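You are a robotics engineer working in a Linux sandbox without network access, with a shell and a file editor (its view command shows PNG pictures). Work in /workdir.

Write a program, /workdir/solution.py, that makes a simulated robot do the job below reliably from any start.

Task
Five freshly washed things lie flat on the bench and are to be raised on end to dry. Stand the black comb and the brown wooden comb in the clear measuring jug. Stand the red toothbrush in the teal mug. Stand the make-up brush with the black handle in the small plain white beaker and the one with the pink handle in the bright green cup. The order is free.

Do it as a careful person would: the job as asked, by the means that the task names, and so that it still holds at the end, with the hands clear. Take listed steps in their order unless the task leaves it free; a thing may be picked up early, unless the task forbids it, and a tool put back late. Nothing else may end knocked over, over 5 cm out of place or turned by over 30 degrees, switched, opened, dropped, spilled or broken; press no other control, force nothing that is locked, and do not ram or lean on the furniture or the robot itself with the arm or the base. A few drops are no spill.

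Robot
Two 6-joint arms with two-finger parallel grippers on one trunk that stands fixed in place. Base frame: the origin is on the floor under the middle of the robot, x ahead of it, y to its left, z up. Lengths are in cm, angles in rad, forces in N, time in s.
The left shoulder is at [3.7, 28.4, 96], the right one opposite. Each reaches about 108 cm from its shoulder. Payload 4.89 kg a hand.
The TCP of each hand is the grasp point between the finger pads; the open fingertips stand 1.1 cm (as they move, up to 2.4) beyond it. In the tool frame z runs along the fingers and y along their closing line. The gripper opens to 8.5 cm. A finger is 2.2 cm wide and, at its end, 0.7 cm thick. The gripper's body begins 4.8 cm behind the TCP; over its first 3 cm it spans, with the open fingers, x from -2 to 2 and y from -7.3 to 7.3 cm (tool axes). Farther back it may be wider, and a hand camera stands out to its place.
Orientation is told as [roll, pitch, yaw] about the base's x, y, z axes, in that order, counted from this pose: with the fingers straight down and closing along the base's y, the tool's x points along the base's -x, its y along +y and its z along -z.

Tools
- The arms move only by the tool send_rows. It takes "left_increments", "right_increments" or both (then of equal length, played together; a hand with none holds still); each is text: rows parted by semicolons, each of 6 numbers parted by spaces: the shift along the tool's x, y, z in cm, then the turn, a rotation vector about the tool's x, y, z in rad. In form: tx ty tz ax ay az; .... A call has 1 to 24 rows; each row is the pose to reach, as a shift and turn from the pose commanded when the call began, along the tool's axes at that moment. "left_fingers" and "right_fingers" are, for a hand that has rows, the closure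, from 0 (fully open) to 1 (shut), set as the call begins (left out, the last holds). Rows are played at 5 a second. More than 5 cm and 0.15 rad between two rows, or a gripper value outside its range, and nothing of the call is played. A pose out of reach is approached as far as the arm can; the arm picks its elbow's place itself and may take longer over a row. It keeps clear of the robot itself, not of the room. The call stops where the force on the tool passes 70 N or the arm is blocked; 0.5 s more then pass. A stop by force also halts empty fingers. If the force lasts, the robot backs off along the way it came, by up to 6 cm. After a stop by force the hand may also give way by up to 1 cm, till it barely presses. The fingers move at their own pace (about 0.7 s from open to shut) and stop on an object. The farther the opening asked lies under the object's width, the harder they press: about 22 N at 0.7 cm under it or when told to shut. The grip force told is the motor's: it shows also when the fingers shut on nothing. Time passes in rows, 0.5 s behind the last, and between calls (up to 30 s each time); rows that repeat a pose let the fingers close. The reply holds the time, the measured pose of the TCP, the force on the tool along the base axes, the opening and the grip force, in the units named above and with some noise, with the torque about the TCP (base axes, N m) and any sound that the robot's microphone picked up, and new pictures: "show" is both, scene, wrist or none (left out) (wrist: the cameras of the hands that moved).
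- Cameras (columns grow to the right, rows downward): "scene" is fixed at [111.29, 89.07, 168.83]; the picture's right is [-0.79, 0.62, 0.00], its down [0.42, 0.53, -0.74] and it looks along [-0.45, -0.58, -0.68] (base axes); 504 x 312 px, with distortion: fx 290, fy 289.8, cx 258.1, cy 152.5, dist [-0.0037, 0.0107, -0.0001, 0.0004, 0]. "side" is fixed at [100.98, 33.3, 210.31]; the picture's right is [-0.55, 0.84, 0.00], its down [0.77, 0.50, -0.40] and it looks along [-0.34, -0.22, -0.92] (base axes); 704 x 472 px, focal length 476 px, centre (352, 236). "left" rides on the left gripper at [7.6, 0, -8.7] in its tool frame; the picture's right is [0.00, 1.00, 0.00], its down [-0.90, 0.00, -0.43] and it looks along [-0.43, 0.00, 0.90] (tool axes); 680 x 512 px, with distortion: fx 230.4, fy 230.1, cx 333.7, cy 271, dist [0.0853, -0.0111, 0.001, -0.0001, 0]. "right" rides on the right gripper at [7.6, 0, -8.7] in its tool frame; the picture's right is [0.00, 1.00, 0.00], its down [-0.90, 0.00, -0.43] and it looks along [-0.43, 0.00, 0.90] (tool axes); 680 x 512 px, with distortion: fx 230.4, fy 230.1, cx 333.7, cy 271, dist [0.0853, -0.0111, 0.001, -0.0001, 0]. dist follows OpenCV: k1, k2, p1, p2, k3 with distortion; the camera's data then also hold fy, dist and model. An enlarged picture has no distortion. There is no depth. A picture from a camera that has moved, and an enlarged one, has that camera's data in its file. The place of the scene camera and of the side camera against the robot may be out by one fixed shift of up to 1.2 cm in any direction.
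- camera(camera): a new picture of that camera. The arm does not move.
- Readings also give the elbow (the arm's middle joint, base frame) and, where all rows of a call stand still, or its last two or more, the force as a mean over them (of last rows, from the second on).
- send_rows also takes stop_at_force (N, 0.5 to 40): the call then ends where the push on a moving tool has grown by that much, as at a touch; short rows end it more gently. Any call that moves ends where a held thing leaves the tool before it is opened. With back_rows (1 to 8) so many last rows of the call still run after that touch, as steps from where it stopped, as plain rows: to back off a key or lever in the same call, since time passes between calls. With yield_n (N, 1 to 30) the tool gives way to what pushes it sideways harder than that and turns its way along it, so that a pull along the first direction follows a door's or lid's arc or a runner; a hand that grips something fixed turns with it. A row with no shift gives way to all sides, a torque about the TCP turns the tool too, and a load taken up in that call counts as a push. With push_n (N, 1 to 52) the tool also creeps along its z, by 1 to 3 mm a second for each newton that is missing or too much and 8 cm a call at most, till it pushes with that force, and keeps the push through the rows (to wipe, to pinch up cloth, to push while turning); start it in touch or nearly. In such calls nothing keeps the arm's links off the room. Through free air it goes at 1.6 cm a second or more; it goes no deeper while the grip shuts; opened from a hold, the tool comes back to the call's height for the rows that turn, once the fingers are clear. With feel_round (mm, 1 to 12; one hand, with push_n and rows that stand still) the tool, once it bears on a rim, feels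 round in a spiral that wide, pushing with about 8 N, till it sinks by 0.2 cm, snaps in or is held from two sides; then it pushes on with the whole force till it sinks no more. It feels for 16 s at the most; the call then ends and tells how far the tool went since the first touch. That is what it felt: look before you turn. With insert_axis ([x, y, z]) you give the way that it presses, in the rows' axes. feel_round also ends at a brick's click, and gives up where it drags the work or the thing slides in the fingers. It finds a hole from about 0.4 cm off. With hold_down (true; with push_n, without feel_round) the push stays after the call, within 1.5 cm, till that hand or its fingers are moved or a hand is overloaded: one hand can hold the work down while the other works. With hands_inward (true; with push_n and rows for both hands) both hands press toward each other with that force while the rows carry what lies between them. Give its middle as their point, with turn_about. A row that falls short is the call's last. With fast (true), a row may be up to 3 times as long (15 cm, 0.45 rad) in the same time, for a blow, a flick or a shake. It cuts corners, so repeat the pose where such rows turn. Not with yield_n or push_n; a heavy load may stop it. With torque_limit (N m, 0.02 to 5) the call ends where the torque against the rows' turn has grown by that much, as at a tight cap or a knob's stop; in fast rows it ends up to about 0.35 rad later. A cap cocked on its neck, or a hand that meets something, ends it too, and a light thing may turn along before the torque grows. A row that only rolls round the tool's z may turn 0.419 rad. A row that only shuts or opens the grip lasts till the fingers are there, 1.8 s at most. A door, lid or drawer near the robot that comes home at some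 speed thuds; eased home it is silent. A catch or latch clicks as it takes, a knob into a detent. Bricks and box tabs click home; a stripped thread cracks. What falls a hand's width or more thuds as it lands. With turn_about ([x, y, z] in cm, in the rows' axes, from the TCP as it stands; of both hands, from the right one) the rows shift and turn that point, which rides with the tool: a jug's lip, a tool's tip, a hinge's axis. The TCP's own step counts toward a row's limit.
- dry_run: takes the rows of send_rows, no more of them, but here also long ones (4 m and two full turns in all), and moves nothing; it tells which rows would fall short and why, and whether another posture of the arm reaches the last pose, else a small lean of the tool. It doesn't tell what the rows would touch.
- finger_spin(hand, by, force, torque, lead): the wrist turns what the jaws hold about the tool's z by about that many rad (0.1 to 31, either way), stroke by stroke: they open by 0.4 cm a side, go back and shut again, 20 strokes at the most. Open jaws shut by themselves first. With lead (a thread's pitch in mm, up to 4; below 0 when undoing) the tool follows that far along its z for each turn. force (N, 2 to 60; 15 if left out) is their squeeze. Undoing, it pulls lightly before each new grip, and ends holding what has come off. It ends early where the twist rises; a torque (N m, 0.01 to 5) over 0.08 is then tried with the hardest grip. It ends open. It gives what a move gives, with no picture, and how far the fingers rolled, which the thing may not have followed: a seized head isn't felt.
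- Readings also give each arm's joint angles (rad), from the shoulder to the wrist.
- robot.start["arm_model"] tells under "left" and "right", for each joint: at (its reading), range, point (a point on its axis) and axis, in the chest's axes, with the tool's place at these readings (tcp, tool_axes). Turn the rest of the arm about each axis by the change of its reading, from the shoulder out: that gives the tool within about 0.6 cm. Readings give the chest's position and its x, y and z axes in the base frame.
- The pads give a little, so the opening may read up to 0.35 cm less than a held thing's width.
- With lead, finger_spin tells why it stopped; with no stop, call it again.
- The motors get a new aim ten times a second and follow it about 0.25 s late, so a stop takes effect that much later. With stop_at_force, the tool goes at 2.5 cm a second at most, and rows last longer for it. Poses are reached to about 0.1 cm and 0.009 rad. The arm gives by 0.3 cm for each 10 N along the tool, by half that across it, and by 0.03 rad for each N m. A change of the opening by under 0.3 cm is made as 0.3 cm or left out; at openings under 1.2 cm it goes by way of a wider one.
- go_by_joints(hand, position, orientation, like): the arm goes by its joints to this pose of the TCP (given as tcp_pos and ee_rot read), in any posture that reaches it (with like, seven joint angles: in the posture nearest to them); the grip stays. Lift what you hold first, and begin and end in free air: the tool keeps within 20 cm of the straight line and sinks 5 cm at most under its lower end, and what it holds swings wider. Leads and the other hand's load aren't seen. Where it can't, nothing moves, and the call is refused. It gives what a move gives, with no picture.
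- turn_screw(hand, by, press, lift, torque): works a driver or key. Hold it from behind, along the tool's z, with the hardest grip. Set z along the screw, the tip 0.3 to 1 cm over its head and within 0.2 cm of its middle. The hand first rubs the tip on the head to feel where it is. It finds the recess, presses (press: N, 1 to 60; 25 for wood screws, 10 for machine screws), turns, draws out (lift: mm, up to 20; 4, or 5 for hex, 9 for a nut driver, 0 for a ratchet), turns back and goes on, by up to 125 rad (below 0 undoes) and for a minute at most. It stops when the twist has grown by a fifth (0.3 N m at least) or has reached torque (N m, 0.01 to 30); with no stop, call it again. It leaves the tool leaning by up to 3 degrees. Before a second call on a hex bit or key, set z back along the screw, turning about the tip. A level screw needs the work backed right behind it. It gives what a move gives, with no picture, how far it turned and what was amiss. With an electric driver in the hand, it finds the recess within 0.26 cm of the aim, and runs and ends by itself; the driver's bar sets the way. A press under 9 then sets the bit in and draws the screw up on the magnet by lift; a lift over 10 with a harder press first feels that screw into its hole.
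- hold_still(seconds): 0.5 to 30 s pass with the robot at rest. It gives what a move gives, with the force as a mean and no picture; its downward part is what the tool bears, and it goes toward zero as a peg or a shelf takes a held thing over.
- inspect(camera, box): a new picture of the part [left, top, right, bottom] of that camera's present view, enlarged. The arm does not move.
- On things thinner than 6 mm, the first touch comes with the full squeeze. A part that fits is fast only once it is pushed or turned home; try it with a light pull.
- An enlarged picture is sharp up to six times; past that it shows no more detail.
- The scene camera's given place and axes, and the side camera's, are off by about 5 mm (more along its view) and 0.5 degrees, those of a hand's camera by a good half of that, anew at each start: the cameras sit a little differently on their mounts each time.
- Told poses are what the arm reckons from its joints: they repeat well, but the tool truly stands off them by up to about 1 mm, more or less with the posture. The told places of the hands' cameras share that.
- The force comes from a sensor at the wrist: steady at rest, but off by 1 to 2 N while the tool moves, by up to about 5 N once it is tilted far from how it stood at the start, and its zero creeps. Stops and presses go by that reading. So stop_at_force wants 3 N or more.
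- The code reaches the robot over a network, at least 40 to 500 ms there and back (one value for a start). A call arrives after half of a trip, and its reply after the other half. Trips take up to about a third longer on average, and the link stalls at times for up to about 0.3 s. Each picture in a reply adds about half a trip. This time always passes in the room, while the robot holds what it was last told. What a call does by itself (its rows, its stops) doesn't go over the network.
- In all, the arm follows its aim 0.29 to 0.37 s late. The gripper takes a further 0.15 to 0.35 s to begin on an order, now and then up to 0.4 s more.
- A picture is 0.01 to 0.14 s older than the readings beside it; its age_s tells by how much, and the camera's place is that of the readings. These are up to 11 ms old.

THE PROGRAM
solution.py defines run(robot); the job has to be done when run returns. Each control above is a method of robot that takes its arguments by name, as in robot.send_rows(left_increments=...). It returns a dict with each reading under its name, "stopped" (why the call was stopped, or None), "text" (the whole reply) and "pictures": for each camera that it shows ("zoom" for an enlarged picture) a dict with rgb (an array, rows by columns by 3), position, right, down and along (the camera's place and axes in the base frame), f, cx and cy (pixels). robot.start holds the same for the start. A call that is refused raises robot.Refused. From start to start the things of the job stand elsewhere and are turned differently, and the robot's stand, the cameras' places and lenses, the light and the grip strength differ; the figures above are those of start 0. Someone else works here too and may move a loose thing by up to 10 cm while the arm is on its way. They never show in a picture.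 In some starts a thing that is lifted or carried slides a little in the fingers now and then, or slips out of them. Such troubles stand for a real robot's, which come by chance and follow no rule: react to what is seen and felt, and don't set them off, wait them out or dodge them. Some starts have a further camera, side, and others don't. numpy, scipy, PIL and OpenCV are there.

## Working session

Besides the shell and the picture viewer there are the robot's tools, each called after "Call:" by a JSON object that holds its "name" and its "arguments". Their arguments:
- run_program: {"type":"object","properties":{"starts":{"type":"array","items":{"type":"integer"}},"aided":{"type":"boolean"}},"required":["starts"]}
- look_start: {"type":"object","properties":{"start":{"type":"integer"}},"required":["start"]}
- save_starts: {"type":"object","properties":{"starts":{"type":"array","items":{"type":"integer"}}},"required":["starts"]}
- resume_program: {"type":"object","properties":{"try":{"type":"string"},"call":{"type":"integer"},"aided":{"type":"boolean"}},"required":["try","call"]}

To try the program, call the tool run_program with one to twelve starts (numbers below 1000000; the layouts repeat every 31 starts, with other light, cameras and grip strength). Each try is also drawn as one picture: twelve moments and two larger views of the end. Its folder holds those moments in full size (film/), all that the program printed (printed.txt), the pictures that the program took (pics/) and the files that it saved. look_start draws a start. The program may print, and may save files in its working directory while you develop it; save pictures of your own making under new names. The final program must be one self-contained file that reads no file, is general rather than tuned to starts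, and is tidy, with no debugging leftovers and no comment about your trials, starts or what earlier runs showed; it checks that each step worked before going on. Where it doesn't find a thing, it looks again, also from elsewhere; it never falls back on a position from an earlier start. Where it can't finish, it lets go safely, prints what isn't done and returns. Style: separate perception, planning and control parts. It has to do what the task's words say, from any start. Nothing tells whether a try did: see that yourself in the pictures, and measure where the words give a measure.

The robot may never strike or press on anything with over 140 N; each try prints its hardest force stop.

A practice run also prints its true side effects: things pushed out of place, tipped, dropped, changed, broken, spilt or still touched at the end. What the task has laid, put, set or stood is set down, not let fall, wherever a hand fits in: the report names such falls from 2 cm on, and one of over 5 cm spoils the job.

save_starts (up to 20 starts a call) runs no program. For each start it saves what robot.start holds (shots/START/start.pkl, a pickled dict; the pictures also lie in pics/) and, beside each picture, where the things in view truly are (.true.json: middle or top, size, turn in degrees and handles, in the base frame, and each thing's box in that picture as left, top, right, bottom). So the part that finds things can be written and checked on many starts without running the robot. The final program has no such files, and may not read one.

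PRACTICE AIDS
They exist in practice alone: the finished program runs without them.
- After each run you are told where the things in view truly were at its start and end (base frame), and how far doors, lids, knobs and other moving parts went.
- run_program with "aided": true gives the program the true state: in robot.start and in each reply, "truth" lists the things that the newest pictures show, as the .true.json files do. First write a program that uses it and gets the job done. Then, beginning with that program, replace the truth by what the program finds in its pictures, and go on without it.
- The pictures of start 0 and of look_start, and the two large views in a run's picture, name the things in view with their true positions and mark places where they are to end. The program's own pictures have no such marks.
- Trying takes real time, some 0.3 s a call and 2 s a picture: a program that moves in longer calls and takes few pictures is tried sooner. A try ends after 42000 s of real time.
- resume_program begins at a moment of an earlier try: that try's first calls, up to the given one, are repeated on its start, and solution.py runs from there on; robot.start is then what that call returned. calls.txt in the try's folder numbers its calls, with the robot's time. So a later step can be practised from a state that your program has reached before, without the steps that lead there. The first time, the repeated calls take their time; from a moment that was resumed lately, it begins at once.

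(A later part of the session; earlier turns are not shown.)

```bash
cd /workdir && cat src/p4_control.py src/p5_job.py
```

```text
# ======================================================================================
# Control
# ======================================================================================

MOST_ROWS = 24
SETTLING_ROWS = 2
TURN_PER_CM = 0.03          # a turn of this many rad takes as long as a shift of 1 cm
FREE, LADEN, CAREFUL, CREEP = 3.4, 2.2, 0.5, 0.08   # paces, in cm per row
BUMP, TOUCH = 7.0, 4.0      # forces that end a careful move and a feeling move


class Setback(Exception):
    """A step did not work out."""


def paced(path, pace):
    """A path's poses, one for each row of the given pace, with a gentle start and end."""
    turns = Rotation.from_matrix(path[:, :3, :3])
    steps = np.maximum(np.linalg.norm(np.diff(path[:, :3, 3], axis=0), axis=1),
                       (turns[:-1].inv() * turns[1:]).magnitude() / TURN_PER_CM)
    marks = np.r_[0, np.cumsum(steps + 1e-6)]
    weights = np.r_[0.5, np.ones(int(marks[-1] / pace)), 0.5]
    at = np.minimum(marks[-1] * np.cumsum(weights) / weights.sum(), marks[-1])
    positions = np.stack([np.interp(at, marks, path[:, axis, 3]) for axis in range(3)], -1)
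    return frame(positions, Slerp(marks, turns)(at).as_matrix())


class Hands:
    """Plays paths of tool poses on the robot and keeps its newest reading."""

    def __init__(self, robot):
        self.robot, self.reading = robot, robot.start

    def pose(self, hand):
        return tool_pose(self.reading, hand)

    def opening(self, hand):
        return float(np.clip(self.reading[hand + "_grip_width"], 0, JAW_MAX))

    def pictures(self, hands):
        self.play({hand: self.pose(hand)[None] for hand in hands}, show="wrist")
        return self.reading

    def play(self, poses, **options):
        for hand, path in poses.items():
            local = np.linalg.inv(self.pose(hand)) @ path
            rows = np.c_[local[:, :3, 3], Rotation.from_matrix(local[:, :3, :3]).as_rotvec()]
            options[hand + "_increments"] = "; ".join(" ".join(f"{value:.4f}" for value in row) for row in rows)
        self.reading = self.robot.send_rows(**options)

    def follow(self, paths, pace, **options):
        """Move hands through their poses, together; tell whether they got through without a stop."""
        paths = {hand: paced(np.array([self.pose(hand), *path]), pace) for hand, path in paths.items()}
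        count = max(map(len, paths.values()))
        for rows in np.array_split(np.arange(count), -(-count // (MOST_ROWS - SETTLING_ROWS))):
            rows = np.r_[rows, [rows[-1]] * SETTLING_ROWS]
            self.play({hand: path[np.minimum(rows, len(path) - 1)] for hand, path in paths.items()}, **options)
            if self.reading["stopped"] or any(self.distance(hand, path[min(rows[-1], len(path) - 1)]) > 1.5
                                              for hand, path in paths.items()):
                return False
        return True

    def distance(self, hand, pose):
        return float(np.linalg.norm(self.pose(hand)[:3, 3] - pose[:3, 3]))

    def move(self, hand, pose, pace, **options):
        return self.follow({hand: [pose]}, pace, **options)

    def set_jaws(self, hand, opening):
        if abs(self.opening(hand) - opening) > 0.25:
            self.play({hand: np.array([self.pose(hand)] * 5)}, **{hand + "_fingers": 1 - opening / JAW_MAX})

# ======================================================================================
# The job
# ======================================================================================

def look_pose(x, y, z, tilt=0.0, yaw=0.0):
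    return frame([x, y, z], turn([0, -tilt, 0]) @ turn(yaw * UP) @ TOOL_DOWN)


SURVEY = (
    {"left": look_pose(68, 10, 120), "right": look_pose(68, -62, 120)},
    {"left": look_pose(68, 36, 120), "right": look_pose(68, -36, 120)},
    {"left": look_pose(68, 62, 120), "right": look_pose(68, -10, 120)},
    {"left": look_pose(89, 52, 116, 0.35, -1.57), "right": look_pose(86, -11, 116, 0.4, 1.57)},
    {"left": look_pose(87, 15, 116, 0.4, -1.57), "right": look_pose(89, -48, 116, 0.35, 1.57)},
)
PARKED = {"left": look_pose(55, 58, 122), "right": look_pose(55, -58, 122)}
MOST_TRIES = 6              # for each thing
MOST_LOOKS = 4              # for each approach


def other(hand):
    return HANDS[1 - HANDS.index(hand)]


class Job:
    def __init__(self, robot):
        self.hands = Hands(robot)
        self.arms = {hand: Arm(robot.start, hand) for hand in HANDS}
        self.mounts = {}        # of the cameras
        self.scene = None
        self.load = None
        self.felt = False       # whether a hand has felt the bench's height
        self.places = {}        # over which each thing was last known to be

    # ---- Getting about ----

    def body(self, hand):
        return body_spheres(self.arms[hand], self.hands.pose(hand), self.hands.opening(hand))

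    def obstacles(self, hand, more=()):
        return Obstacles(self.scene, None, [body + [0, 0, 0, 2.0] for body in (self.body(other(hand)), *more)])

    def way(self, hand, goal):
        load = self.load if self.load and self.load.hand == hand else None
        return route(self.obstacles(hand), self.arms[hand], self.hands.pose(hand), goal, self.hands.opening(hand), load)

    def travel(self, hand, goal):
        if self.hands.distance(hand, goal) < 0.3 and np.allclose(self.hands.pose(hand)[:3, :3], goal[:3, :3], atol=0.02):
            return
        path, crowding = self.way(hand, goal)
        if crowding > 2: print('  crowded way', hand, round(crowding, 1))  #DEV
        if crowding > HOPELESS:
            raise Setback(f"the {hand} hand has no clear way")
        arrived = self.hands.follow({hand: path}, LADEN if self.load and self.load.hand == hand else FREE)
        self.check_grip()
        if not arrived:
            raise Setback(f"the {hand} hand was held up: {self.hands.reading['stopped']}")

    def feel(self, hand, poses, pace=CAREFUL, force=BUMP):
        """Move with a light touch; tell whether the hand got through."""
        arrived = self.hands.follow({hand: poses}, pace, stop_at_force=force)
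        self.check_grip()
        return arrived

    def check_grip(self):
        load = self.load
        if load:
            self.places[load.kind] = Thing(load.kind, self.hands.pose(load.hand) @ load.hold).middle
            if self.hands.opening(load.hand) < min(0.5 * load.width, 0.25):
                self.load = None
                note('slip', hand=load.hand, kind=load.kind)  #DEV
                raise Setback("it slipped out of the fingers")

    def withdraw(self, hand):
        """Draw an empty hand back along its fingers."""
        pose = self.hands.pose(hand)
        self.hands.move(hand, self.arms[hand].within_reach(backed(pose, 2.5)), CAREFUL)
        self.hands.move(hand, self.arms[hand].within_reach(backed(pose, HOVER)), LADEN)

    def park(self):
        for hand in sorted(HANDS, key=lambda hand: self.hands.distance(hand, PARKED[hand])):
            self.travel(hand, PARKED[hand])
            self.hands.set_jaws(hand, JAW_MAX)

    # ---- Looking ----

    def look(self, *hands):
        reading = self.hands.pictures(hands)
        note('look', hands=hands, scene=self.scene, load=self.load)  #DEV
        self.check_grip()
        views = [View(reading, hand, self.mounts[hand]) for hand in hands]
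        for view, hand in zip(views, hands):
            view.mask(self.body(other(hand)), 0.2)
        return views

    def look_around(self, place, hands=HANDS, count=3):
        """Near views of a place from several sides, taken by whichever of the given hands gets there best."""
        views = []
        for _ in range(count):
            eyes = [view.eye for view in views]
            options = {hand: plan_look(self.obstacles(hand), self.arms[hand], place, self.body(other(hand)), eyes) for hand in hands}
            hand = min(options, key=lambda hand: options[hand][1])
            if options[hand][1] < HOPELESS:
                self.travel(hand, options[hand][0])
                views += self.look(hand)
        return views

    def sweep(self):
        """Views of the whole bench from above."""
        readings = [] if self.mounts else [self.hands.reading]
        for poses in SURVEY:
            self.hands.follow({hand: [pose] for hand, pose in poses.items()}, FREE)
            readings.append(self.hands.pictures(HANDS))
            note('sweep')  #DEV
        self.hands.follow({hand: [pose] for hand, pose in PARKED.items()}, FREE)
        self.mounts = self.mounts or {hand: camera_mount(readings, hand) for hand in HANDS}
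        return [View(reading, hand, self.mounts[hand]) for reading in readings[-len(SURVEY):] for hand in HANDS]

    def survey(self):
        """Find all vessels and things anew; what does not show clearly is looked for from nearer."""
        if self.scene:
            self.park()
        views = self.sweep()
        if not self.scene:
            height = bench_height(views)
            self.scene = Scene(height, bench_outline(views, height))
        scene = self.scene
        scene.take_in(views)
        scene.map_clutter(views)
        print('survey', round(scene.height, 2), [round(v.score, 2) for v in scene.vessels.values()], [(k.name[:7], round(t.score, 2), int(scene.stands(k))) for k, t in scene.things.items()])  #DEV
        for kind in THINGS:
            thing = scene.things.get(kind)
            if kind in self.places and not scene.stands(kind) and not (thing and thing.score > CLEARLY_SEEN):
                place = (thing.middle if thing else self.places[kind]) * [1, 1, 0] + scene.height * UP
                scene.seek_fallen(self.look_around(place + 3 * UP) or views, kind, place)
                print('  fallen', kind.name, kind in scene.things and (scene.things[kind].score, scene.things[kind].middle.round(1), scene.things[kind].pose[:3, 0].round(2)))  #DEV
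                self.park()
        if scene.missing():
            for place in scene.spread():
                views += self.look_around(place, count=2)
                self.park()
            scene.take_in(views, scene.missing())
        self.places.update({kind: thing.middle for kind, thing in scene.things.items()})

    def sight(self, hand, thing):
        """Where a thing is now, as a hand's camera shows it."""
        scene, views = self.scene, self.look(hand)
        vessels = scene.vessels.values()
        fits = [best_of([refit_lying(views, thing, vessels)], min(LYING_SEEN, 0.7 * thing.score))]
        if not fits[0] or fits[0].score < CLEARLY_SEEN or fits[0].offset(thing) > 1:
            middle = thing.middle[:2]
            fits.append(best_of([find_lying(views, thing.kind, scene.height, vessels, middle - SEARCH, middle + SEARCH)], CLEARLY_SEEN))
        seen = scene.note_thing(thing.kind, fits, 0)
        if not seen:
            raise Setback("it is no longer where it was")
        self.places[thing.kind] = seen.middle
        if seen.offset(thing) > 0.8 or seen.score < 0.7: print('  sight', round(seen.score, 2), round(seen.offset(thing), 1))  #DEV
        return seen

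    # ---- Taking ----

    def approach(self, kind, detours):
        """Bring a hand's open pads round a thing, following it if it is moved; give the plan."""
        hands, scene = self.hands, self.scene
        for _ in range(MOST_LOOKS):
            thing, plan = scene.things[kind], plan_move(scene, self.arms, kind, detours)
            if not plan:
                raise Setback("no hand can get at it")
            if plan.cost > 12 or not plan.for_standing: print('  plan', kind.name, plan.hand, plan.style.round(2), plan.for_standing, round(plan.cost))  #DEV
            hand = plan.hand
            self.travel(other(hand), PARKED[other(hand)])
            hands.set_jaws(hand, kind.width(plan.grip) + JAW_PLAY)
            self.travel(hand, self.arms[hand].within_reach(backed(plan.grasp(thing, scene.height), HOVER)))
            seen = self.sight(hand, thing)
            if seen.offset(thing) > 1.5:
                continue
            grasp = plan.grasp(seen, scene.height)
            hands.move(hand, backed(grasp, 4), LADEN)
            try:
                if self.feel(hand, [shifted(grasp, UP)]) and self.sight(hand, seen).offset(seen) < 1.2:
                    return plan
            except Setback:
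                self.withdraw(hand)
                raise
            self.withdraw(hand)
        raise Setback("the hand did not get round it")

    def touch_down(self, plan, kind):
        """Lower the pads until they rest beside a thing; the first touch tells the bench's true height."""
        hands, scene, hand = self.hands, self.scene, plan.hand
        thing = scene.things[kind]
        grasp = plan.grasp(thing, scene.height)
        if lowest_pad(grasp, hands.opening(hand)) > scene.height + 0.4:
            self.feel(hand, [grasp], CREEP, TOUCH)
            return
        hands.move(hand, shifted(grasp, (0.5 if self.felt else 0.9) * UP), CAREFUL)
        if self.feel(hand, [shifted(grasp, -(0.4 if self.felt else 1.2) * UP)], CREEP, TOUCH):
            print('  no touch')  #DEV
            return
        rise = lowest_pad(hands.pose(hand), hands.opening(hand)) + 0.05 - scene.height
        if abs(rise) > 0.15 or not self.felt: print('  touch', round(rise, 2), round(scene.height + rise, 2))  #DEV
        if not self.felt or rise < 0:
            scene.raise_by(rise)
        self.felt = True
        hands.move(hand, shifted(hands.pose(hand), 0.14 * UP), CREEP)

    def take(self, kind, detours):
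        """Pinch a thing and lift it clear; give the plan."""
        hands, scene = self.hands, self.scene
        plan = self.approach(kind, detours)
        hand = plan.hand
        self.touch_down(plan, kind)
        hands.set_jaws(hand, 0)
        thing, pose = scene.things[kind], hands.pose(hand)
        load = pinched(hand, thing, pose, plan.grip)
        if not max(0.25, load.width - 0.7) < hands.opening(hand) < load.width + 0.7:
            print('  width', hands.opening(hand))  #DEV
            hands.set_jaws(hand, load.width + JAW_PLAY)
            self.withdraw(hand)
            raise Setback("the fingers missed it")
        self.load = load
        del scene.things[kind]
        self.feel(hand, [shifted(pose, 1.5 * UP)])
        for vessel in scene.vessels.values():
            if np.linalg.norm((thing.point(np.array([0, kind.length])) - vessel.centre), axis=1).min() < vessel.kind.base:
                self.feel(hand, [shifted(pose, (vessel.kind.height + OVER_RIM) * UP)])
        self.travel(hand, self.arms[hand].within_reach(shifted(hands.pose(hand), 3 * UP)))
        return plan

    # ---- Putting ----

    def post_watcher(self, goal):
        """Bring the idle hand's camera to where it sees the held thing go to its goal."""
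        load, watcher = self.load, other(self.load.hand)
        arm = self.arms[load.hand]
        over, there = goal.tool(load, goal.entry), goal.tool(load)
        poses = [*self.way(load.hand, over)[0][::8], over, there, backed(there, HOVER)]
        bodies = [body_spheres(arm, pose, load.width) for pose in poses]
        target = goal.pose[:3, 3] + (goal.entry - 1) * UP
        pose, cost = plan_look(self.obstacles(watcher, bodies), self.arms[watcher], target, np.vstack(bodies[-3:]))
        if cost > 8: print('  watcher', round(cost, 1))  #DEV
        if cost < HOPELESS:
            self.hands.set_jaws(watcher, JAW_MAX)
            self.travel(watcher, pose)

    def review(self):
        """Look at the held thing and its vessel; note how they are now and tell whether the plan still fits."""
        load, scene = self.load, self.scene
        views, tool = self.look(*HANDS), self.hands.pose(load.hand)
        held, vessel = Thing(load.kind, tool @ load.hold), scene.vessels[load.kind.vessel]
        seen = best_of([refit_held(views, load, tool, scene.vessels.values())], STANDING_SEEN)
        slide = seen.offset(held) if seen else 0.0
        if slide > 0.7:
            held, self.load = seen, replace(load, hold=np.linalg.inv(tool) @ seen.pose)
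        for view in views:
            view.mask(held.spheres(), 0.3)
        found = vessel_near(views, vessel)
        shift = np.linalg.norm(found.centre - vessel.centre) if found else np.inf
        self.log += f" [{seen.score if seen else 0:.2f} {slide:.1f} v{found.score if found else 0:.2f} {shift:.1f}]"  #DEV
        return slide < 2.5, shift < 1.2

    def refind_vessel(self):
        kind = self.load.kind.vessel
        vessel = self.scene.vessels[kind]
        views = self.look_around(vessel.centre + vessel.kind.height / 2 * UP, [other(self.load.hand)])
        self.scene.seek_vessel(views, kind)
        if kind not in self.scene.vessels:
            raise Setback(f"the {kind.name} is no longer where it was")
        print('  vessel moved', (self.scene.vessels[kind].centre - vessel.centre).round(1), self.scene.vessels[kind].score)  #DEV

    def insert(self):
        """Lower the held thing into its vessel, watching both; tell whether it got to the floor."""
        hand, kind = self.load.hand, self.load.kind
        goals = standing_goals(kind, self.scene.vessels[kind.vessel])
        goal = plan_placing(Obstacles(self.scene), self.arms[hand], self.load, goals)
        if not goal:
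            raise Setback("it cannot be stood up as it is held")
        self.post_watcher(goal)
        self.travel(hand, goal.tool(self.load, goal.entry))
        for height, deeper in ((goal.entry, goal.entry - OVER_RIM - 2), (goal.entry - OVER_RIM - 2, 0.8)):
            steady, unmoved = self.review()
            if not (steady and unmoved and self.feel(hand, [goal.tool(self.load, h) for h in (height, deeper)])):
                self.feel(hand, [shifted(self.hands.pose(hand), (goal.entry - deeper) * UP * (height < goal.entry or steady and unmoved))])
                if not unmoved:
                    self.refind_vessel()
                return False
        there = goal.tool(self.load)
        self.feel(hand, [shifted(there, 0.5 * UP)])
        self.feel(hand, [there], CREEP, TOUCH)
        return True

    def let_go(self):
        load, self.load = self.load, None
        self.scene.things[load.kind] = Thing(load.kind, self.hands.pose(load.hand) @ load.hold)
        self.hands.set_jaws(load.hand, load.width + JAW_PLAY)
        self.withdraw(load.hand)

    def lay_down(self):
        """Put the held thing flat on a free part of the bench."""
        load, hand = self.load, self.load.hand
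        self.travel(other(hand), PARKED[other(hand)])
        obstacles = self.obstacles(hand)
        goal = plan_placing(obstacles, self.arms[hand], load, lying_goals(obstacles, load.kind, self.places[load.kind]))
        if not goal:
            raise Setback("there is no room to lay it down")
        self.travel(hand, goal.tool(load, goal.entry))
        if self.feel(hand, [goal.tool(load, 0.8)]):
            self.feel(hand, [goal.tool(load, -0.2)], CREEP, TOUCH)
        self.let_go()
        self.scene.things[load.kind].score = 1.0

    def stand(self, kind):
        """Stand one thing in its vessel, and see that it stands."""
        scene, detours = self.scene, 0
        self.log = kind.name[:7]  #DEV
        while not self.take(kind, detours).for_standing:
            self.lay_down()
            detours += 1
            if detours > 2:
                raise Setback("it cannot be taken near its head")
        if not any(self.insert() for _ in range(MOST_LOOKS)):
            raise Setback("it did not go in")
        self.let_go()
        standing = find_standing(self.look(*HANDS), kind, scene.vessels[kind.vessel], scene.vessels.values())
        print(self.log, 'st %.2f' % (standing.score if standing else 0))  #DEV
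        if not scene.note_thing(kind, [standing], STANDING_SEEN):
            raise Setback("it does not show in its vessel")

    def free_hands(self):
        """Get rid of a load gently: on a free place if that can be done, else on whatever is under it."""
        if self.load:
            try:
                self.lay_down()
            except Setback:
                if self.load:
                    pose = self.hands.pose(self.load.hand)
                    self.hands.move(self.load.hand, shifted(pose, (self.scene.height - pose[2, 3]) * UP), CAREFUL, stop_at_force=TOUCH)
                    self.let_go()

    def work(self):
        """Stand up what can be stood up, until a survey finds nothing more to do."""
        tries, surveyed = dict.fromkeys(THINGS, 0), False
        for _ in range(3 * MOST_TRIES * len(THINGS)):
            try:
                if not surveyed:
                    self.free_hands()
                    self.survey()
                    surveyed, fresh = True, True
                waiting = [kind for kind in THINGS if kind in self.scene.things and kind.vessel in self.scene.vessels
                           and not self.scene.stands(kind) and tries[kind] < MOST_TRIES]
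                if not waiting:
                    if fresh:
                        return
                    surveyed = False
                    continue
                kind, fresh = min(waiting, key=lambda kind: tries[kind] // 2), False
                tries[kind] += 1
                self.stand(kind)
            except Setback as setback:
                print(getattr(self, 'log', ''))  #DEV
                print(f"Setback: {setback}. Looking at the bench again.")
                surveyed = False


def run(robot):
    job = Job(robot)
    job.work()
    job.free_hands()
    job.park()
    undone = [kind for kind in THINGS if not job.scene.stands(kind)]
    for kind in undone:
        print(f"Not done: the {kind.name} is not seen standing in the {kind.vessel.name}.")
    if not undone:
        print("All five things are seen standing in their vessels.")
```

```bash
cd /workdir && cat src/p2_perception.py | head -c 29000
```

```text
# ======================================================================================
# Perception
# ======================================================================================

SEARCH = 26.0               # how far round its last place a lost thing is sought
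VESSEL_SEEN, LYING_SEEN, STANDING_SEEN, CLEARLY_SEEN = 0.25, 0.45, 0.2, 0.62   # scores that count as a sighting


def ramp(value, none, full):
    return np.clip((value - none) / (full - none), 0, 1)


def band(value, a, b, c, d):
    return ramp(value, a, b) * ramp(value, d, c)


def blur(image, sigma):
    return cv2.GaussianBlur(image.astype(np.float32), (0, 0), sigma)


def lookup(image, u, v):
    """Bilinear samples of an image at pixel coordinates of any shape."""
    pad = -u.size % 512 or 512
    maps = [np.pad(c.ravel().astype(np.float32), (0, pad)).reshape(-1, 512) for c in (u, v)]
    values = cv2.remap(image, *maps, cv2.INTER_LINEAR, borderMode=cv2.BORDER_CONSTANT)
    return values.reshape((-1,) + image.shape[2:])[:u.size].reshape(u.shape + image.shape[2:])


def colour_layers(rgb):
    """How much each pixel is of each colour, judged against the bench's wood beside it."""
    log = np.log(blur(rgb, 0.6) + 10)
    a, b, light = log[..., 0] - log[..., 1], log[..., 1] - log[..., 2], log.mean(2)
    woody = (a > 0.03) & (a < 0.4) & (b > 0.1) & (b < 0.6) & (light > 3.7)
    if woody.sum() < 500:
        woody[:] = True
    for spread in (1.0, 0.1):
        near = woody & (abs(a - np.median(a[woody])) < spread) & (abs(b - np.median(b[woody])) < spread)
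        woody = near if near.any() else woody
    a, b = a - np.median(a[woody]), b - np.median(b[woody])
    wood = band(a, -0.10, -0.06, 0.07, 0.11) * band(b, -0.16, -0.10, 0.12, 0.2) * ramp(light, 3.3, 3.7)
    size = wood.shape[::-1]
    sums = [cv2.resize(blur(cv2.resize(layer, None, fx=0.125, fy=0.125, interpolation=cv2.INTER_AREA), 2.5), size)
            for layer in (light * wood, wood)]
    shade = light - (sums[0] + 0.01 * np.median(light[woody])) / (sums[1] + 0.01)
    slope = np.hypot(*np.gradient(light))
    layers = {
        "wood": wood * ramp(shade, -0.6, -0.35),
        "black": band(a, -0.45, -0.3, 0.02, 0.12) * ramp(b, -0.55, -0.4)
        * np.maximum(ramp(b, -0.08, -0.17) * ramp(shade, -0.1, -0.4), ramp(shade, -0.4, -0.8)),
        "brown": band(a, 0.08, 0.18, 0.55, 0.7) * band(b, -0.22, -0.12, 0.2, 0.35) * ramp(shade, 0.0, -0.25),
        "red": ramp(a, 0.3, 0.65) * band(b, -0.65, -0.5, -0.13, -0.03),
        "pink": band(a, 0.03, 0.15, 0.5, 0.65) * band(b, -0.7, -0.55, -0.33, -0.2) * ramp(shade, -0.4, -0.15),
        "hair": band(a, -0.03, 0.07, 0.4, 0.55) * band(b, -0.45, -0.3, -0.03, 0.08) * ramp(shade, -0.3, -0.6),
        "metal": band(a, -0.15, -0.08, 0.2, 0.3) * band(b, -0.25, -0.15, 0.2, 0.3) * ramp(shade, -0.8, -0.45),
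        "white": band(a, -0.3, -0.2, -0.06, -0.01) * band(b, -0.42, -0.32, -0.15, -0.08) * ramp(shade, -1.2, -0.9),
        "green": ramp(a, -0.2, -0.4) * ramp(b, -0.05, 0.1),
        "teal": ramp(a, -0.25, -0.45) * band(b, -0.6, -0.48, -0.1, 0.0),
        "tint": -(light + 2 * b),       # clear plastic darkens and greys what lies behind it
        "edge": np.minimum(slope / (4 * np.median(slope[woody]) + 1e-4), 1),
        "grain": np.clip(blur(light, 1.2) - blur(light, 5), -0.05, 0.05) * cv2.erode(wood, np.ones((9, 9))),
        "tone": np.dstack([2 * a, 2 * b, shade]),
    }
    glare = band(a, -0.3, -0.2, -0.05, 0.0) * band(b, -0.55, -0.42, -0.18, -0.1)
    layers["black"] = np.maximum(layers["black"], 0.65 * glare)
    layers["brown"] = np.maximum(layers["brown"], 0.65 * band(a, -0.02, 0.06, 0.3, 0.45) * band(b, -0.35, -0.27, -0.14, -0.08))
    layers["bristle"] = np.maximum(layers["red"], np.maximum(layers["white"], 0.65 * glare))
    return {name: layer.astype(np.float32) for name, layer in layers.items()}


class Camera:
    """The lens and place of one picture; mount is the camera's offset in the tool frame."""

    def __init__(self, picture, tool, mount=np.zeros(3)):
        self.eye = np.asarray(picture["position"], float) + tool[:3, :3] @ mount
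        self.axes = np.array([picture["right"], picture["down"], picture["along"]], float)
        self.focal = picture["f"], picture.get("fy", picture["f"])
        self.middle = picture["cx"], picture["cy"]
        self.dist = picture.get("dist", np.zeros(5))

    def pixels(self, points):
        """Pixel coordinates of points; those behind or far beside the lens get (-9, -9)."""
        local = (points - self.eye) @ self.axes.T
        depth = np.maximum(local[..., 2], 1e-3)
        x, y = local[..., 0] / depth, local[..., 1] / depth
        k1, k2, p1, p2, k3 = self.dist
        r = np.minimum(x * x + y * y, 4.0)
        gain = 1 + r * (k1 + r * (k2 + r * k3))
        u = self.focal[0] * (x * gain + 2 * p1 * x * y + p2 * (r + 2 * x * x)) + self.middle[0]
        v = self.focal[1] * (y * gain + 2 * p2 * x * y + p1 * (r + 2 * y * y)) + self.middle[1]
        return np.where(r < 4, u, -9), np.where(r < 4, v, -9)


class View(Camera):
    """A hand camera's picture, sorted by colour, with the gripper masked out."""

    def __init__(self, reading, hand, mount):
        picture, self.tool = reading["pictures"][hand], tool_pose(reading, hand)
        super().__init__(picture, self.tool, mount)
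        self.layers = colour_layers(picture["rgb"])
        self.open = np.zeros(picture["rgb"].shape[:2], np.float32)
        self.open[2:-2, 2:-2] = 1
        opening = float(np.clip(reading[hand + "_grip_width"], 0, JAW_MAX))
        self.mask(carried(self.tool, pad_spheres(opening)), 0.0)
        self.mask(carried(self.tool, gripper_spheres(opening)), 0.15)

    def mask(self, spheres, margin):
        """Leave out the pixels that show these spheres."""
        ring = heading(np.linspace(0, 2 * np.pi, 12, endpoint=False))
        centres = spheres[:, :3]
        sight = unit(centres - self.eye)
        across = unit(np.cross(sight, self.axes[0]))
        spokes = ring[:, :1] * across[:, None] + ring[:, 1:2] * np.cross(sight, across)[:, None]
        u, v = self.pixels(centres[:, None] + spokes * (1.05 * spheres[:, 3, None, None] + margin))
        for outline in np.stack([u, v], -1):
            outline = outline[outline[:, 0] != -9].round().astype(np.int32)
            if len(outline) > 2:
                cv2.fillConvexPoly(self.open, outline, 0.0)

    def sample(self, layer, points, vessels=()):
        """A layer's values at the points, and whether the picture shows them past the vessels."""
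        u, v = self.pixels(points)
        seen = lookup(self.open, u, v) > 0.99
        for vessel in vessels:
            if not vessel.kind.clear:
                seen &= ~vessel.hides(self.eye, points)
        return lookup(self.layers[layer], u, v), seen

    def detail(self, points):
        """The weight of this view at the points: near and steep views count most."""
        ray = points - self.eye
        distance = np.linalg.norm(ray, axis=-1)
        return np.minimum((40 / distance) ** 2 * (0.1 + 0.9 * (ray[..., 2] / distance) ** 2), 3.0)

    def onto(self, points, height):
        """Where the sight lines through the points meet a level, or each of a column of levels."""
        ray = points - self.eye
        return self.eye + ray * (height - self.eye[2]) / np.minimum(ray[..., 2:], -1e-3)


def polish(score, start, steps, rounds=5):
    """Climb a score, which takes rows of parameters, on ever finer grids."""
    pattern = combos(*[[0, -step, step] if step else [0] for step in steps])
    best = np.asarray(start, float)
    for level in range(rounds):
        for _ in range(6):
            trials = best + pattern / 2 ** level
            values = score(trials)
            best = trials[np.argmax(values)]
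            if np.argmax(values) == 0:
                break
    return best, float(values.max())


def best_of(fits, least=0.0):
    """The fit with the highest score, or None if none scores enough."""
    return max((fit for fit in fits if fit and fit.score > least), key=lambda fit: fit.score, default=None)


def peaks(rows, values, count, apart):
    """Indices of the best rows that lie apart from each other."""
    values, chosen = values.astype(float), []
    while len(chosen) < count and np.isfinite(values).any():
        chosen.append(int(np.argmax(values)))
        values[np.linalg.norm(rows - rows[chosen[-1]], axis=1) < apart] = -np.inf
    return chosen


def level_grid(step, height, low=AREA[0], high=AREA[1]):
    x, y = np.meshgrid(np.arange(low[0], high[0], step), np.arange(low[1], high[1], step), indexing="ij")
    return np.stack([x, y, np.full_like(x, height)], -1)


def camera_mount(readings, hand):
    """The camera's offset from its stated place, from where its pictures show the open pads."""
    tool = tool_pose(readings[-1], hand)
    camera = Camera(readings[-1]["pictures"][hand], tool)
    brightest = np.max([reading["pictures"][hand]["rgb"] for reading in readings], 0)
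    image = np.log(brightest.mean(2) + 20).astype(np.float32)
    x, y, z = PAD_HALF_WIDTH, JAW_MAX / 2, fingertip(JAW_MAX) - 0.2
    edges = [(chain([x, s * (y + 0.15), z], [x, s * (y + 0.55), z], 0, 5), [0, 0, 1]) for s in (-1, 1)]
    edges += [(chain([0.8 * x, s * y, z], [-0.8 * x, s * y, z], 0, 8), [0, -s, 0]) for s in (-1, 1)]
    edges += [(chain([-x, s * y, z - 0.4], [-x, s * y, z - 3.1], 0, 10), [0, -s, 0]) for s in (-1, 1)]
    points = np.vstack([line[:, :3] for line, _ in edges])
    outward = np.vstack([np.tile(normal, (len(line), 1)) for line, normal in edges])

    def contrast(mounts, gap=0.07):
        outer, inner = (lookup(image, *camera.pixels(transform(tool, points + side * outward - mounts[:, None])))
                        for side in (gap, -gap))
        return (outer - inner).mean(1) - 0.1 * (mounts ** 2).sum(1)

    trials = combos(*[np.arange(-0.6, 0.61, 0.15)] * 3)
    return polish(contrast, trials[np.argmax(contrast(trials, 0.15))], [0.08] * 3, 3)[0]


def bench_height(views):
    """The level at which the views agree best on the grain of the wood."""
    def agreement(height):
        points = level_grid(0.5, height)
        grain, seen = map(np.array, zip(*(view.sample("grain", points) for view in views)))
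        grain = grain * seen
        return (grain.sum(0) ** 2 - (grain ** 2).sum(0)).sum() / (grain ** 2 * (seen.sum(0) - 1)).sum()

    coarse = max(BENCH_HEIGHTS[::4], key=agreement)
    return float(max(BENCH_HEIGHTS[abs(BENCH_HEIGHTS - coarse) < 1], key=agreement))


def fused(views, layer, points, vessels=()):
    """A layer's mean over the views that show the points."""
    total, weights = 0.0, 1e-3
    for view in views:
        values, seen = view.sample(layer, points, vessels)
        weight = seen * view.detail(points)
        total, weights = total + weight * values, weights + weight
    return (total / weights).astype(np.float32)


def bench_outline(views, height):
    """The convex outline of the wooden top."""
    points = level_grid(0.5, height)
    wood = (fused(views, "wood", points) > 0.5).astype(np.uint8)
    labels, _ = ndimage.label(cv2.morphologyEx(wood, cv2.MORPH_OPEN, np.ones((5, 5), np.uint8)))
    labels[labels == 0] = -1
    largest = np.argmax(np.bincount(labels[labels > 0], minlength=1))
    return cv2.convexHull(points[labels == largest][:, :2].astype(np.float32))[:, 0]


def inset(outline, points):
    """How far level points lie inside a convex outline."""
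    along = unit(np.roll(outline, -1, 0) - outline)
    inward = np.c_[-along[:, 1], along[:, 0]]
    inward *= np.sign(((outline.mean(0) - outline) * inward).sum(1, keepdims=True))
    return (points[..., :2] @ inward.T - (outline * inward).sum(1)).min(-1)


def relief(views, height, outline):
    """How high whatever stands on the bench rises over each cell of the level grid.

    A place is empty where the views see wood through it; of the rest of a column,
    the top is where the views agree best on its colour.
    """
    ground, rises = level_grid(RELIEF_CELL, height), np.arange(0.5, 26, 0.75)[:, None, None]
    solid, misfit = [], []
    for rise in rises.ravel():
        tones, seen = np.zeros((len(views),) + ground.shape, np.float32), np.zeros((len(views),) + ground.shape[:2], bool)
        wood = np.zeros(ground.shape[:2], np.float32)
        for i, view in enumerate(views):
            near = abs(ground[0, :, 1] - view.eye[1]) < 48
            u, v = view.pixels(ground[:, near] + rise * UP)
            seen[i][:, near] = lookup(view.open, u, v) > 0.99
            tones[i][:, near] = lookup(view.layers["tone"], u, v)
            wood[:, near] += seen[i][:, near] * lookup(view.layers["wood"], u, v)
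        count = seen.sum(0)
        mean = (tones * seen[..., None]).sum(0) / np.maximum(count, 1)[..., None]
        misfit.append(blur((seen * np.minimum(abs(tones - mean).sum(-1), 1)).sum(0) / np.maximum(count - 1, 1), 1))
        solid.append((wood < 1.5) & (wood <= 0.4 * count) & (count > 1))
    grounded = np.cumsum(solid, 0) > 0.7 * np.arange(1, len(rises) + 1)[:, None, None]
    misfit = np.where(rises <= ((solid & grounded) * rises).max(0), misfit, np.inf)
    tops = ((misfit < misfit.min(0) + 0.04) * rises).max(0)
    return ndimage.median_filter(tops, 3) * (inset(outline, ground) > 1)


# ---- Vessels -------------------------------------------------------------------------

def silhouette(view, kind, centres):
    """Points on the outline of vessels as the view casts it on the bench, and outward normals."""
    lift = view.eye[2] - centres[:, 2:]
    scale = lift / np.maximum(lift - kind.height, 1.0)
    offset = (centres - view.eye) * [1, 1, 0] * (scale - 1)
    radius = kind.rim * scale
    distance = np.linalg.norm(offset, axis=1, keepdims=True) + 1e-6
    tangent = np.arccos(np.clip((kind.base - radius) / distance, -1, 1))
    ones, arc, side = np.ones_like(tangent), np.linspace(-1, 1, 20), np.linspace(0.15, 0.85, 5)
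    angle = np.hstack([tangent * arc, np.pi + (np.pi - tangent) * arc[2::3], tangent + 0 * side, 0 * side - tangent])
    share = ones * np.r_[np.ones(20), np.zeros(6), side, side]
    real = (share == 1) | (tangent < 3.1)
    normals = heading(angle + np.arctan2(offset[:, 1:2], offset[:, :1]))
    reach = kind.base + share * (radius - kind.base)
    return centres[:, None] + share[..., None] * offset[:, None] + reach[..., None] * normals, normals, real


def outline_evidence(view, kind, centres, gap):
    """What one view says, point by point, about a vessel at each centre; and which points it shows."""
    points, normals, real = silhouette(view, kind, centres)
    inner, inner_seen = view.sample(kind.colour, points - gap * normals)
    outer, outer_seen = view.sample(kind.colour, points + gap * normals)
    seen = inner_seen & outer_seen & real
    if not kind.clear:
        return inner - outer * (1 - 0.6 * inner * view.sample("edge", points)[0]), seen
    step = np.clip((inner - outer) / 0.12, -1, 1) * (0.3 + 0.7 * view.sample("metal", points - 2 * gap * normals)[0])
    out = np.tile(heading(np.linspace(0, 2 * np.pi, 18, endpoint=False)), (2, 1))
    radius, height = np.repeat([[kind.base, 0.2], [kind.rim - 0.1, kind.height]], 18, 0).T[..., None]
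    circles = centres[:, None] + radius * out + height * UP
    edge, edge_seen = view.sample("edge", circles)
    beside = sum(view.sample("edge", circles + side * (gap + 0.35) * out)[0] for side in (-1, 1)) / 2
    return np.hstack([step, 1.5 * (edge - beside)]), np.hstack([seen, edge_seen])


def vessel_scores(views, kind, centres, gap=0.25):
    """How well a vessel shows at each centre (0 to 1), and the weight of the views that show it."""
    total, weights = np.zeros(len(centres)), np.zeros(len(centres))
    for view in views:
        detail = np.minimum(view.detail(centres), 1.5)
        near = np.flatnonzero(detail > 0.12)
        if len(near):
            evidence, seen = outline_evidence(view, kind, centres[near], gap)
            total[near] += detail[near] * (evidence * seen).mean(1)
            weights[near] += detail[near] * seen.mean(1)
    return total / (weights + 0.2), weights


def fit_vessel(views, kind, centre):
    def score(rows):
        return vessel_scores(views, kind, np.c_[rows, np.full(len(rows), centre[2])])[0]

    best, value = polish(score, centre[:2], [0.4, 0.4], 4)
    return Vessel(kind, np.r_[best, centre[2]], score=value)


def find_vessel(views, kind, centres):
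    """The best fit of a vessel among candidate centres, or None."""
    if kind.clear:
        floor = centres[:, None] + 0.6 * kind.base * heading(np.arange(6))
        centres = centres[fused(views, "metal", floor).mean(1) > 0.5]
    else:
        centres = centres[fused(views, kind.colour, centres + UP * kind.height / 2) > 0.35]
    if not len(centres):
        return None
    values = vessel_scores(views, kind, centres, 0.6)[0]
    return best_of(fit_vessel(views, kind, centres[i]) for i in peaks(centres, values, 4, 2.5))


def vessel_near(views, vessel):
    """The best fit of a vessel in the neighbourhood of its last place, or None."""
    centres = level_grid(0.8, vessel.centre[2], vessel.centre[:2] - 12, vessel.centre[:2] + 12).reshape(-1, 3)
    same = fit_vessel(views, vessel.kind, vessel.centre)
    moved = best_of([find_vessel(views, vessel.kind, centres)], same.score + 0.08)
    return best_of([same, moved], 0.6 * VESSEL_SEEN)


def handle_angle(views, jug):
    """The compass angle at which the views show the edges of a jug's handle and, opposite, its spout."""
    (inner, top), _, (outer, _), (_, bottom) = JUG_HANDLE
    rim, height = jug.kind.rim, jug.kind.height
    lines = [([inner + 0.5, 1.1, top], [outer, 1.1, top], [0, 0.7, 0], 8),
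             ([outer + 0.4, 0.8, top], [outer + 0.4, 0, top], [0.7, 0, 0], 2),
             ([outer, 1.0, top - 2], [outer, 0.9, bottom + 1], [0, 0.7, 0], 6),
             ([-rim - 1.0, 0.3, height], [-rim - 0.3, 1.9, height], [-0.6, 0.3, 0], 4)]
    points = np.vstack([chain(a, b, 0, count)[:, :3] * [1, side, 1] for a, b, _, count in lines for side in (1, -1)])
    aside = np.vstack([np.tile(off, (count, 1)) * [1, side, 1] for _, _, off, count in lines for side in (1, -1)])
    marks = np.array([[0.0, -np.interp(z, [0, height], [jug.kind.base, rim]), z] for z in np.linspace(4, 13, 12)])
    points = np.vstack([points, marks])
    aside = np.vstack([aside, np.resize([[3.2, 1.1, 0], [-3.2, 1.1, 0]], marks.shape)])
    angles = np.radians(np.arange(0, 360, 2))
    poses = frame(jug.centre, turn(angles[:, None] * UP))
    on, off = transform(poses, points), transform(poses, points + aside)
    total, weights = 0.0, 1e-3
    for view in views:
        edge, seen = view.sample("edge", on)
        weight = seen * np.minimum(view.detail(on), 1.5)
        plain = 0.2 + 0.8 * view.sample("metal", off)[0]
        total = total + (weight * plain * (edge - view.sample("edge", off)[0])).sum(1)
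        weights = weights + weight.sum(1)
    return float(angles[np.argmax(ndimage.gaussian_filter1d(total / weights, 1, mode="wrap"))])


# ---- Things --------------------------------------------------------------------------

@cache
def pattern_of(kind, step=0.35):
    """Samples of each part: its colour and rows of (x, half widths aside, cm aside, weight).

    Weights are positive on the part and negative in its surround; the thing's ends count more.
    """
    body = [(0, 0, 1), (0.5, 0, 1), (-0.5, 0, 1), (1, -0.15, 1), (-1, 0.15, 1)]
    surround = [(1, 0.2, -1), (1, 0.55, -1), (-1, -0.2, -1), (-1, -0.55, -1)]
    pattern = []
    for start, end, colour in kind.parts:
        rows = [(x, share, aside, weight * (2.5 if min(x, kind.length - x) < 1 else 1))
                for x in np.linspace(start + 0.15, end - 0.15, int((end - start) / step) + 1)
                for share, aside, weight in body + surround * (colour != "metal")]
        beyond = [x for tip, way in ((0, -1), (kind.length, 1)) if tip in (start, end)
                  for x in tip + way * np.arange(0.2, 1, step)]
        rows = np.array(rows + [(x, share, 0, -3) for x in beyond for share in (-0.7, 0, 0.7)])
        for side in (rows[:, 3] > 0, rows[:, 3] < 0):
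            rows[side, 3] /= abs(rows[side, 3].sum())
        pattern.append((colour, rows))
    return pattern


def pattern_points(kind, rows, poses, eye):
    """Where the samples of a part lie, for each pose, when it is seen from an eye."""
    x, share, aside, _ = rows.T
    low, high = kind.edges(x)
    across, half = unit(np.cross(poses[:, :3, 0], poses[:, :3, 3] - eye)), (high - low) / 2
    if kind.flat:
        broad, thin = (abs((across * poses[:, :3, axis]).sum(1, keepdims=True)) for axis in (1, 2))
        half = broad * half + thin * kind.level
    return transform(poses, np.c_[x, (low + high) / 2, 0 * x]) + (share * half + aside)[..., None] * across[:, None]


def joint_score(parts, shown):
    """One score from those of a thing's parts: every part that is in view has to fit."""
    weights = np.minimum(2 * np.array(shown), 1)
    mean = (weights * np.log(np.maximum(parts, 0) + 0.05)).sum(0) / (weights.sum(0) + 1e-6)
    return (np.exp(mean) - 0.05) * np.minimum(np.mean(shown, 0) / 0.5, 1) ** 0.5


def thing_scores(views, kind, poses, vessels=()):
    """How well a thing shows at each pose, from 0 to 1."""
    middles = poses[:, :3, 3] + poses[:, :3, 0] * kind.length / 2
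    vessels = [vessel for vessel in vessels if np.linalg.norm(vessel.centre - middles[0]) < 30]
    parts, shown = [], []
    for colour, rows in pattern_of(kind):
        sides = np.c_[np.maximum(rows[:, 3], 0), np.maximum(-rows[:, 3], 0)]
        totals, weights, most = 0.0, 1e-3, 0.0
        for view in views:
            values, seen = view.sample(colour, pattern_points(kind, rows, poses, view.eye), vessels)
            detail = view.detail(middles)[:, None]
            totals, weights = totals + detail * ((values * seen) @ sides), weights + detail * (seen @ sides)
            most = np.maximum(most, seen @ sides[:, 0])
        parts.append((totals / weights) @ [1, -1])
        shown.append(most)
    return joint_score(parts, shown)


def best_views(views, point, count=5):
    """Those of the views that show a point in most detail."""
    showing = [view for view in views if view.sample("wood", point[None])[1][0]] or views
    return sorted(showing, key=lambda view: -view.detail(point))[:count]


def fit_thing(views, kind, poses, start, steps, vessels=()):
    """The thing at the best of the poses that a function makes of rows of parameters near a start."""
    best, score = polish(lambda rows: thing_scores(views, kind, poses(rows), vessels), start, steps, 3)
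    return Thing(kind, poses(best[None])[0], score)


def lying_poses(kind, rows, face):
    """Poses from rows of (x, y, z of the middle, compass angle, slope); face is 1 or -1."""
    along = heading(rows[:, 3]) * np.cos(rows[:, 4:]) + UP * np.sin(rows[:, 4:])
    across = face * heading(rows[:, 3] + np.pi / 2)
    return frame(rows[:, :3] - along * kind.length / 2, np.stack([along, across, np.cross(along, across)], -1))


def find_lying(views, kind, height, vessels, low=AREA[0], high=AREA[1]):
    """The best fit of a thing that lies flat on the given level, or None."""
    cell = 0.25
    grid = level_grid(cell, height + kind.level, low, high)
    pattern = pattern_of(kind, 0.7)
    maps = {colour: blur(fused(views, colour, grid, vessels), 0.8) for colour in {colour for colour, _ in pattern}}
    key = maps[pattern[0][0]]
    slim = ((key > 0.25) & (key > blur(key, 6) + 0.08))[::2, ::2]
    seeds = grid[::2, ::2][slim][np.argsort((blur(key, 6) - key)[::2, ::2][slim])[:1200]]
    if not len(seeds):
        return None
    pivot = np.array([kind.parts[0][1] / 2, np.mean(kind.edges(kind.parts[0][1] / 2)), 0])
    rows, faces, values = [], [], []
    for face, angle in product((1, -1) if kind.flat else (1,), np.radians(np.arange(0, 360, 4))):
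        pose = lying_poses(kind, np.array([[0, 0, 0, angle, 0]]), face)
        middles = seeds - transform(pose[0], pivot[None])
        parts = []
        for colour, samples in pattern:
            cells = (middles[:, None, :2] + pattern_points(kind, samples, pose, 100 * UP)[..., :2] - low) / cell
            parts.append(lookup(maps[colour], cells[..., 1], cells[..., 0]) @ samples[:, 3])
        value = joint_score(parts, np.ones_like(parts))
        rows.append(np.r_[middles[np.argmax(value)], angle, kind.slope])
        faces.append(face)
        values.append(value.max())
    rows = np.array(rows)
    apart = np.c_[rows[:, :2], 8 * heading(rows[:, 3]), 5 * np.array(faces)]
    things = [Thing(kind, lying_poses(kind, rows[i:i + 1], faces[i])[0]) for i in peaks(apart, np.array(values), 3, 3.0)]
    return best_of(refit_lying(views, thing, vessels) for thing in things)


def refit_lying(views, thing, vessels):
    """The best fit of a thing near where it was, slid and turned on its level."""
    def poses(rows):
        spin = turn(rows[:, 2:] * UP)
        return frame(thing.middle + rows * [1, 1, 0] + spin @ (thing.pose[:3, 3] - thing.middle), spin @ thing.pose[:3, :3])

    return fit_thing(best_views(views, thing.middle), thing.kind, poses, np.zeros(3), [0.3, 0.3, 0.03], vessels)


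def refit_held(views, load, tool, vessels):
    """The best fit of a pinched thing that may have slid between the pads and swung about their closing line."""
    thing = Thing(load.kind, tool @ load.hold)
    along, closing = thing.pose[:3, 0], tool[:3, 1]
    tip = tool[:3, 3] + tool[:3, 2] * fingertip(load.width)
    pinch = thing.point((tip - thing.pose[:3, 3]) @ along)

    def poses(rows):
        swing = turn(rows[:, 1:] * closing)
        return frame(pinch + swing @ (thing.pose[:3, 3] - pinch) + rows[:, :1] * (swing @ along), swing @ thing.pose[:3, :3])

    trials = combos(np.arange(-3, 3.1, 0.6), np.radians(np.arange(-48, 49, 3)))
    scores = thing_scores(views, thing.kind, poses(trials), vessels) * (1 - 0.03 * np.linalg.norm(trials / [1, 0.15], axis=1))
    return fit_thing(views, thing.kind, poses, trials[np.argmax(scores)], [0.25, 0.02], vessels)


def find_propped(views, kind, height, vessels, place):
    """The best fit of a thing near a place that lies on top of others or leans on them, or None."""
    views, fits = best_views(views, place, 4), []
    for view, rise in product(views[:2], (1.5, 5.0)):
        seed = find_lying([view], kind, height + rise, vessels, place[:2] - SEARCH, place[:2] + SEARCH)
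        if seed is None:
            continue
        face, levels = np.sign(seed.pose[2, 2]), combos(*[height + kind.level + np.arange(0, 12, 0.8)] * 2)
        foot, head = (view.onto(seed.point(x), levels[:, i:i + 1]) for i, x in enumerate((0, kind.length)))
        along = unit(head - foot)
        trials = np.c_[(foot + head) / 2, np.arctan2(along[:, 1], along[:, 0]), np.arcsin(along[:, 2])]
        start = trials[np.argmax(thing_scores(views, kind, lying_poses(kind, trials, face), vessels))]
        fits.append(fit_thing(views, kind, partial(lying_poses, kind, face=face), start, [0.4, 0.4, 0.4, 0.04, 0.04], vessels))
    return best_of(fits)


def leaning_poses(kind, vessel, rows, head_up=True):
    """Poses of a thing that leans in a vessel with an end on its floor.

    The rows hold that end's x and y from the middle, the compass angle at which the thing
    meets the rim, its spin about itself (0: a face toward the rim) and its gap to the rim.
    """
    shape, (x, y, bearing, spin, gap) = vessel.kind, rows.T
    depth, mouth = shape.height - shape.floor, shape.rim - shape.wall
    half = max(np.abs(kind.edges(depth)))
    reach = np.sqrt(mouth ** 2 - half ** 2) - kind.level - half * abs(np.sin(spin)) if kind.flat else mouth - half
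    low = np.c_[x, y, 0 * x]
    along = unit(heading(bearing) * (reach - gap)[:, None] + depth * UP - low)
    low = low + vessel.centre + (shape.floor + 0.1) * UP
    if not head_up:
        low, along = low + kind.length * along, -along
    across = unit(np.cross(along, heading(bearing)))
    return frame(low, turn(along * spin[:, None]) @ np.stack([along, across, np.cross(along, across)], -1))


def find_standing(views, kind, vessel, vessels, head_up=True):
    """The best fit of a thing that leans in a vessel."""
    views = best_views(views, vessel.mouth)
    room = vessel.kind.base - vessel.kind.wall - 0.5
    spins = np.radians(np.arange(0, 360, 60)) if kind.flat else [0.0]
    bearing, ahead, aside, spin = combos(np.radians(np.arange(0, 360, 10)), [-1, -0.4, 0.1, 0.6], [-0.5, 0, 0.5], spins).T
    low = room * (heading(bearing) * ahead[:, None] + heading(bearing + np.pi / 2) * aside[:, None])
    trials = np.c_[low[:, :2], bearing, spin]

    def poses(rows):
        inside = rows[:, :2] * room / np.maximum(np.linalg.norm(rows[:, :2], axis=1, keepdims=True), room)
        return leaning_poses(kind, vessel, np.c_[inside, rows[:, 2:], np.zeros(len(rows))], head_up)

    scores = thing_scores(views[:3], kind, poses(trials), vessels)
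    steps = [0.5, 0
```

```bash
cd /workdir && cat src/p2_perception.py | tail -c +29001
```

```text
.5, 0.08, 0.3 * kind.flat]
    return best_of(fit_thing(views, kind, poses, trials[i], steps, vessels) for i in peaks(trials * [1, 1, 5, 1], scores, 2, 2.0))


# ---- The whole scene -----------------------------------------------------------------

@dataclass
class Scene:
    height: float           # of the bench top
    outline: np.ndarray     # of the bench top
    vessels: dict = field(default_factory=dict)
    things: dict = field(default_factory=dict)
    room: np.ndarray = None  # distance to the clutter, over the level grid and upward

    def raise_by(self, rise):
        """Correct the height of the bench, and of all that is on it."""
        self.height += rise
        self.vessels = {kind: replace(vessel, centre=vessel.centre + rise * UP) for kind, vessel in self.vessels.items()}
        self.things = {kind: replace(thing, pose=shifted(thing.pose, rise * UP)) for kind, thing in self.things.items()}

    def stands(self, kind):
        """Whether a thing was last seen with its foot on the floor of its vessel."""
        if kind not in self.things or kind.vessel not in self.vessels:
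            return False
        thing, vessel = self.things[kind], self.vessels[kind.vessel]
        return np.linalg.norm(thing.point(0) - vessel.centre) < vessel.kind.base + 0.3 and thing.pose[2, 0] > 0.6

    def missing(self):
        return [kind for kind in VESSELS + THINGS if kind not in self.vessels and kind not in self.things]

    def spread(self):
        """Places spread along the near part of the bench."""
        (near, right), (_, left) = self.outline.min(0), self.outline.max(0)
        return [np.array([near + 18, y, self.height]) for y in np.linspace(right + 18, left - 18, 5)]

    def take_in(self, views, kinds=VESSELS + THINGS):
        for kind in kinds:
            (self.seek_vessel if kind in VESSELS else self.seek_thing)(views, kind)

    def seek_vessel(self, views, kind):
        """Note where the views show a vessel: near its last place if it is there, else anywhere."""
        last = self.vessels.pop(kind, None)
        centres = level_grid(0.8, self.height).reshape(-1, 3)
        centres = centres[inset(self.outline, centres) > 0]
        for other in self.vessels.values():
            centres = centres[np.linalg.norm(centres - other.centre, axis=1) > kind.base + other.kind.base]
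        regions = [centres[np.linalg.norm(centres - last.centre, axis=1) < 13], centres] if last else [centres]
        for region in regions:
            vessel = best_of([find_vessel(views, kind, region)], VESSEL_SEEN)
            if vessel:
                self.vessels[kind] = replace(vessel, handle=handle_angle(views, vessel)) if kind.clear else vessel
                return

    def note_thing(self, kind, fits, least):
        """Note the best of a thing's fits that does not lie where another thing fits better."""
        others = [thing for thing in self.things.values() if thing.kind is not kind]
        thing = best_of([fit for fit in fits if fit and not any(
            other.score > fit.score and fit.coincides(other) for other in others)], least)
        if thing:
            self.things[kind] = thing
        return thing

    def seek_thing(self, views, kind):
        """Note where the views show a thing: in its vessel or flat on the bench."""
        stood, vessels = self.stands(kind), self.vessels.values()
        self.things.pop(kind, None)
        standing = find_standing(views, kind, self.vessels[kind.vessel], vessels) if kind.vessel in self.vessels else None
        if stood and self.note_thing(kind, [standing], STANDING_SEEN):
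            return
        if not self.note_thing(kind, [find_lying(views, kind, self.height, vessels)], LYING_SEEN):
            self.note_thing(kind, [standing], STANDING_SEEN)

    def seek_fallen(self, views, kind, place):
        """Note where near views show a thing that may have come to rest in any way near a place."""
        vessels = self.vessels.values()
        flat = find_lying(views, kind, self.height, vessels, place[:2] - SEARCH, place[:2] + SEARCH)
        if self.note_thing(kind, [flat], CLEARLY_SEEN):
            return
        fits = [find_standing(views, kind, vessel, vessels, head_up) for vessel in vessels for head_up in (True, False)
                if np.linalg.norm(vessel.centre - place) < SEARCH]
        self.note_thing(kind, [flat, find_propped(views, kind, self.height, vessels, place), *fits], 1.5 * STANDING_SEEN)

    def map_clutter(self, views):
        """Note how far each place lies from whatever else stands on the bench."""
        tops, ground = relief(views, self.height, self.outline), level_grid(RELIEF_CELL, self.height)
        known = [np.r_[vessel.centre, vessel.kind.rim + 2.0][None] for vessel in self.vessels.values()]
        known += [vessel.fittings() for vessel in self.vessels.values()] + [thing.spheres() for thing in self.things.values()]
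        for x, y, _, radius in np.vstack(known + [np.zeros((0, 4))]):
            tops[np.hypot(ground[..., 0] - x, ground[..., 1] - y) < radius + 1.2] = 0
        tops = ndimage.grey_opening(tops, 3)
        labels, count = ndimage.label(tops > 1.5)
        for label in range(1, count + 1):       # plain faces seem higher in their middles than they are
            blob = labels == label
            tops[blob] = 1.15 * np.minimum(tops[blob], np.percentile(tops[blob], 65))
        solid = np.arange(0.5, 36, RELIEF_CELL) < tops[..., None]
        solid[0, 0, 0] = True
        self.room = RELIEF_CELL * (ndimage.distance_transform_edt(~solid) - ndimage.distance_transform_edt(solid))

    def clutter(self, points):
        """How far points lie from the clutter; negative within it."""
        cells = np.rint((points - np.r_[AREA[0], self.height + 0.5]) / RELIEF_CELL).astype(int)
        return self.room[tuple(np.moveaxis(np.clip(cells, 0, np.array(self.room.shape) - 1), -1, 0))]
```

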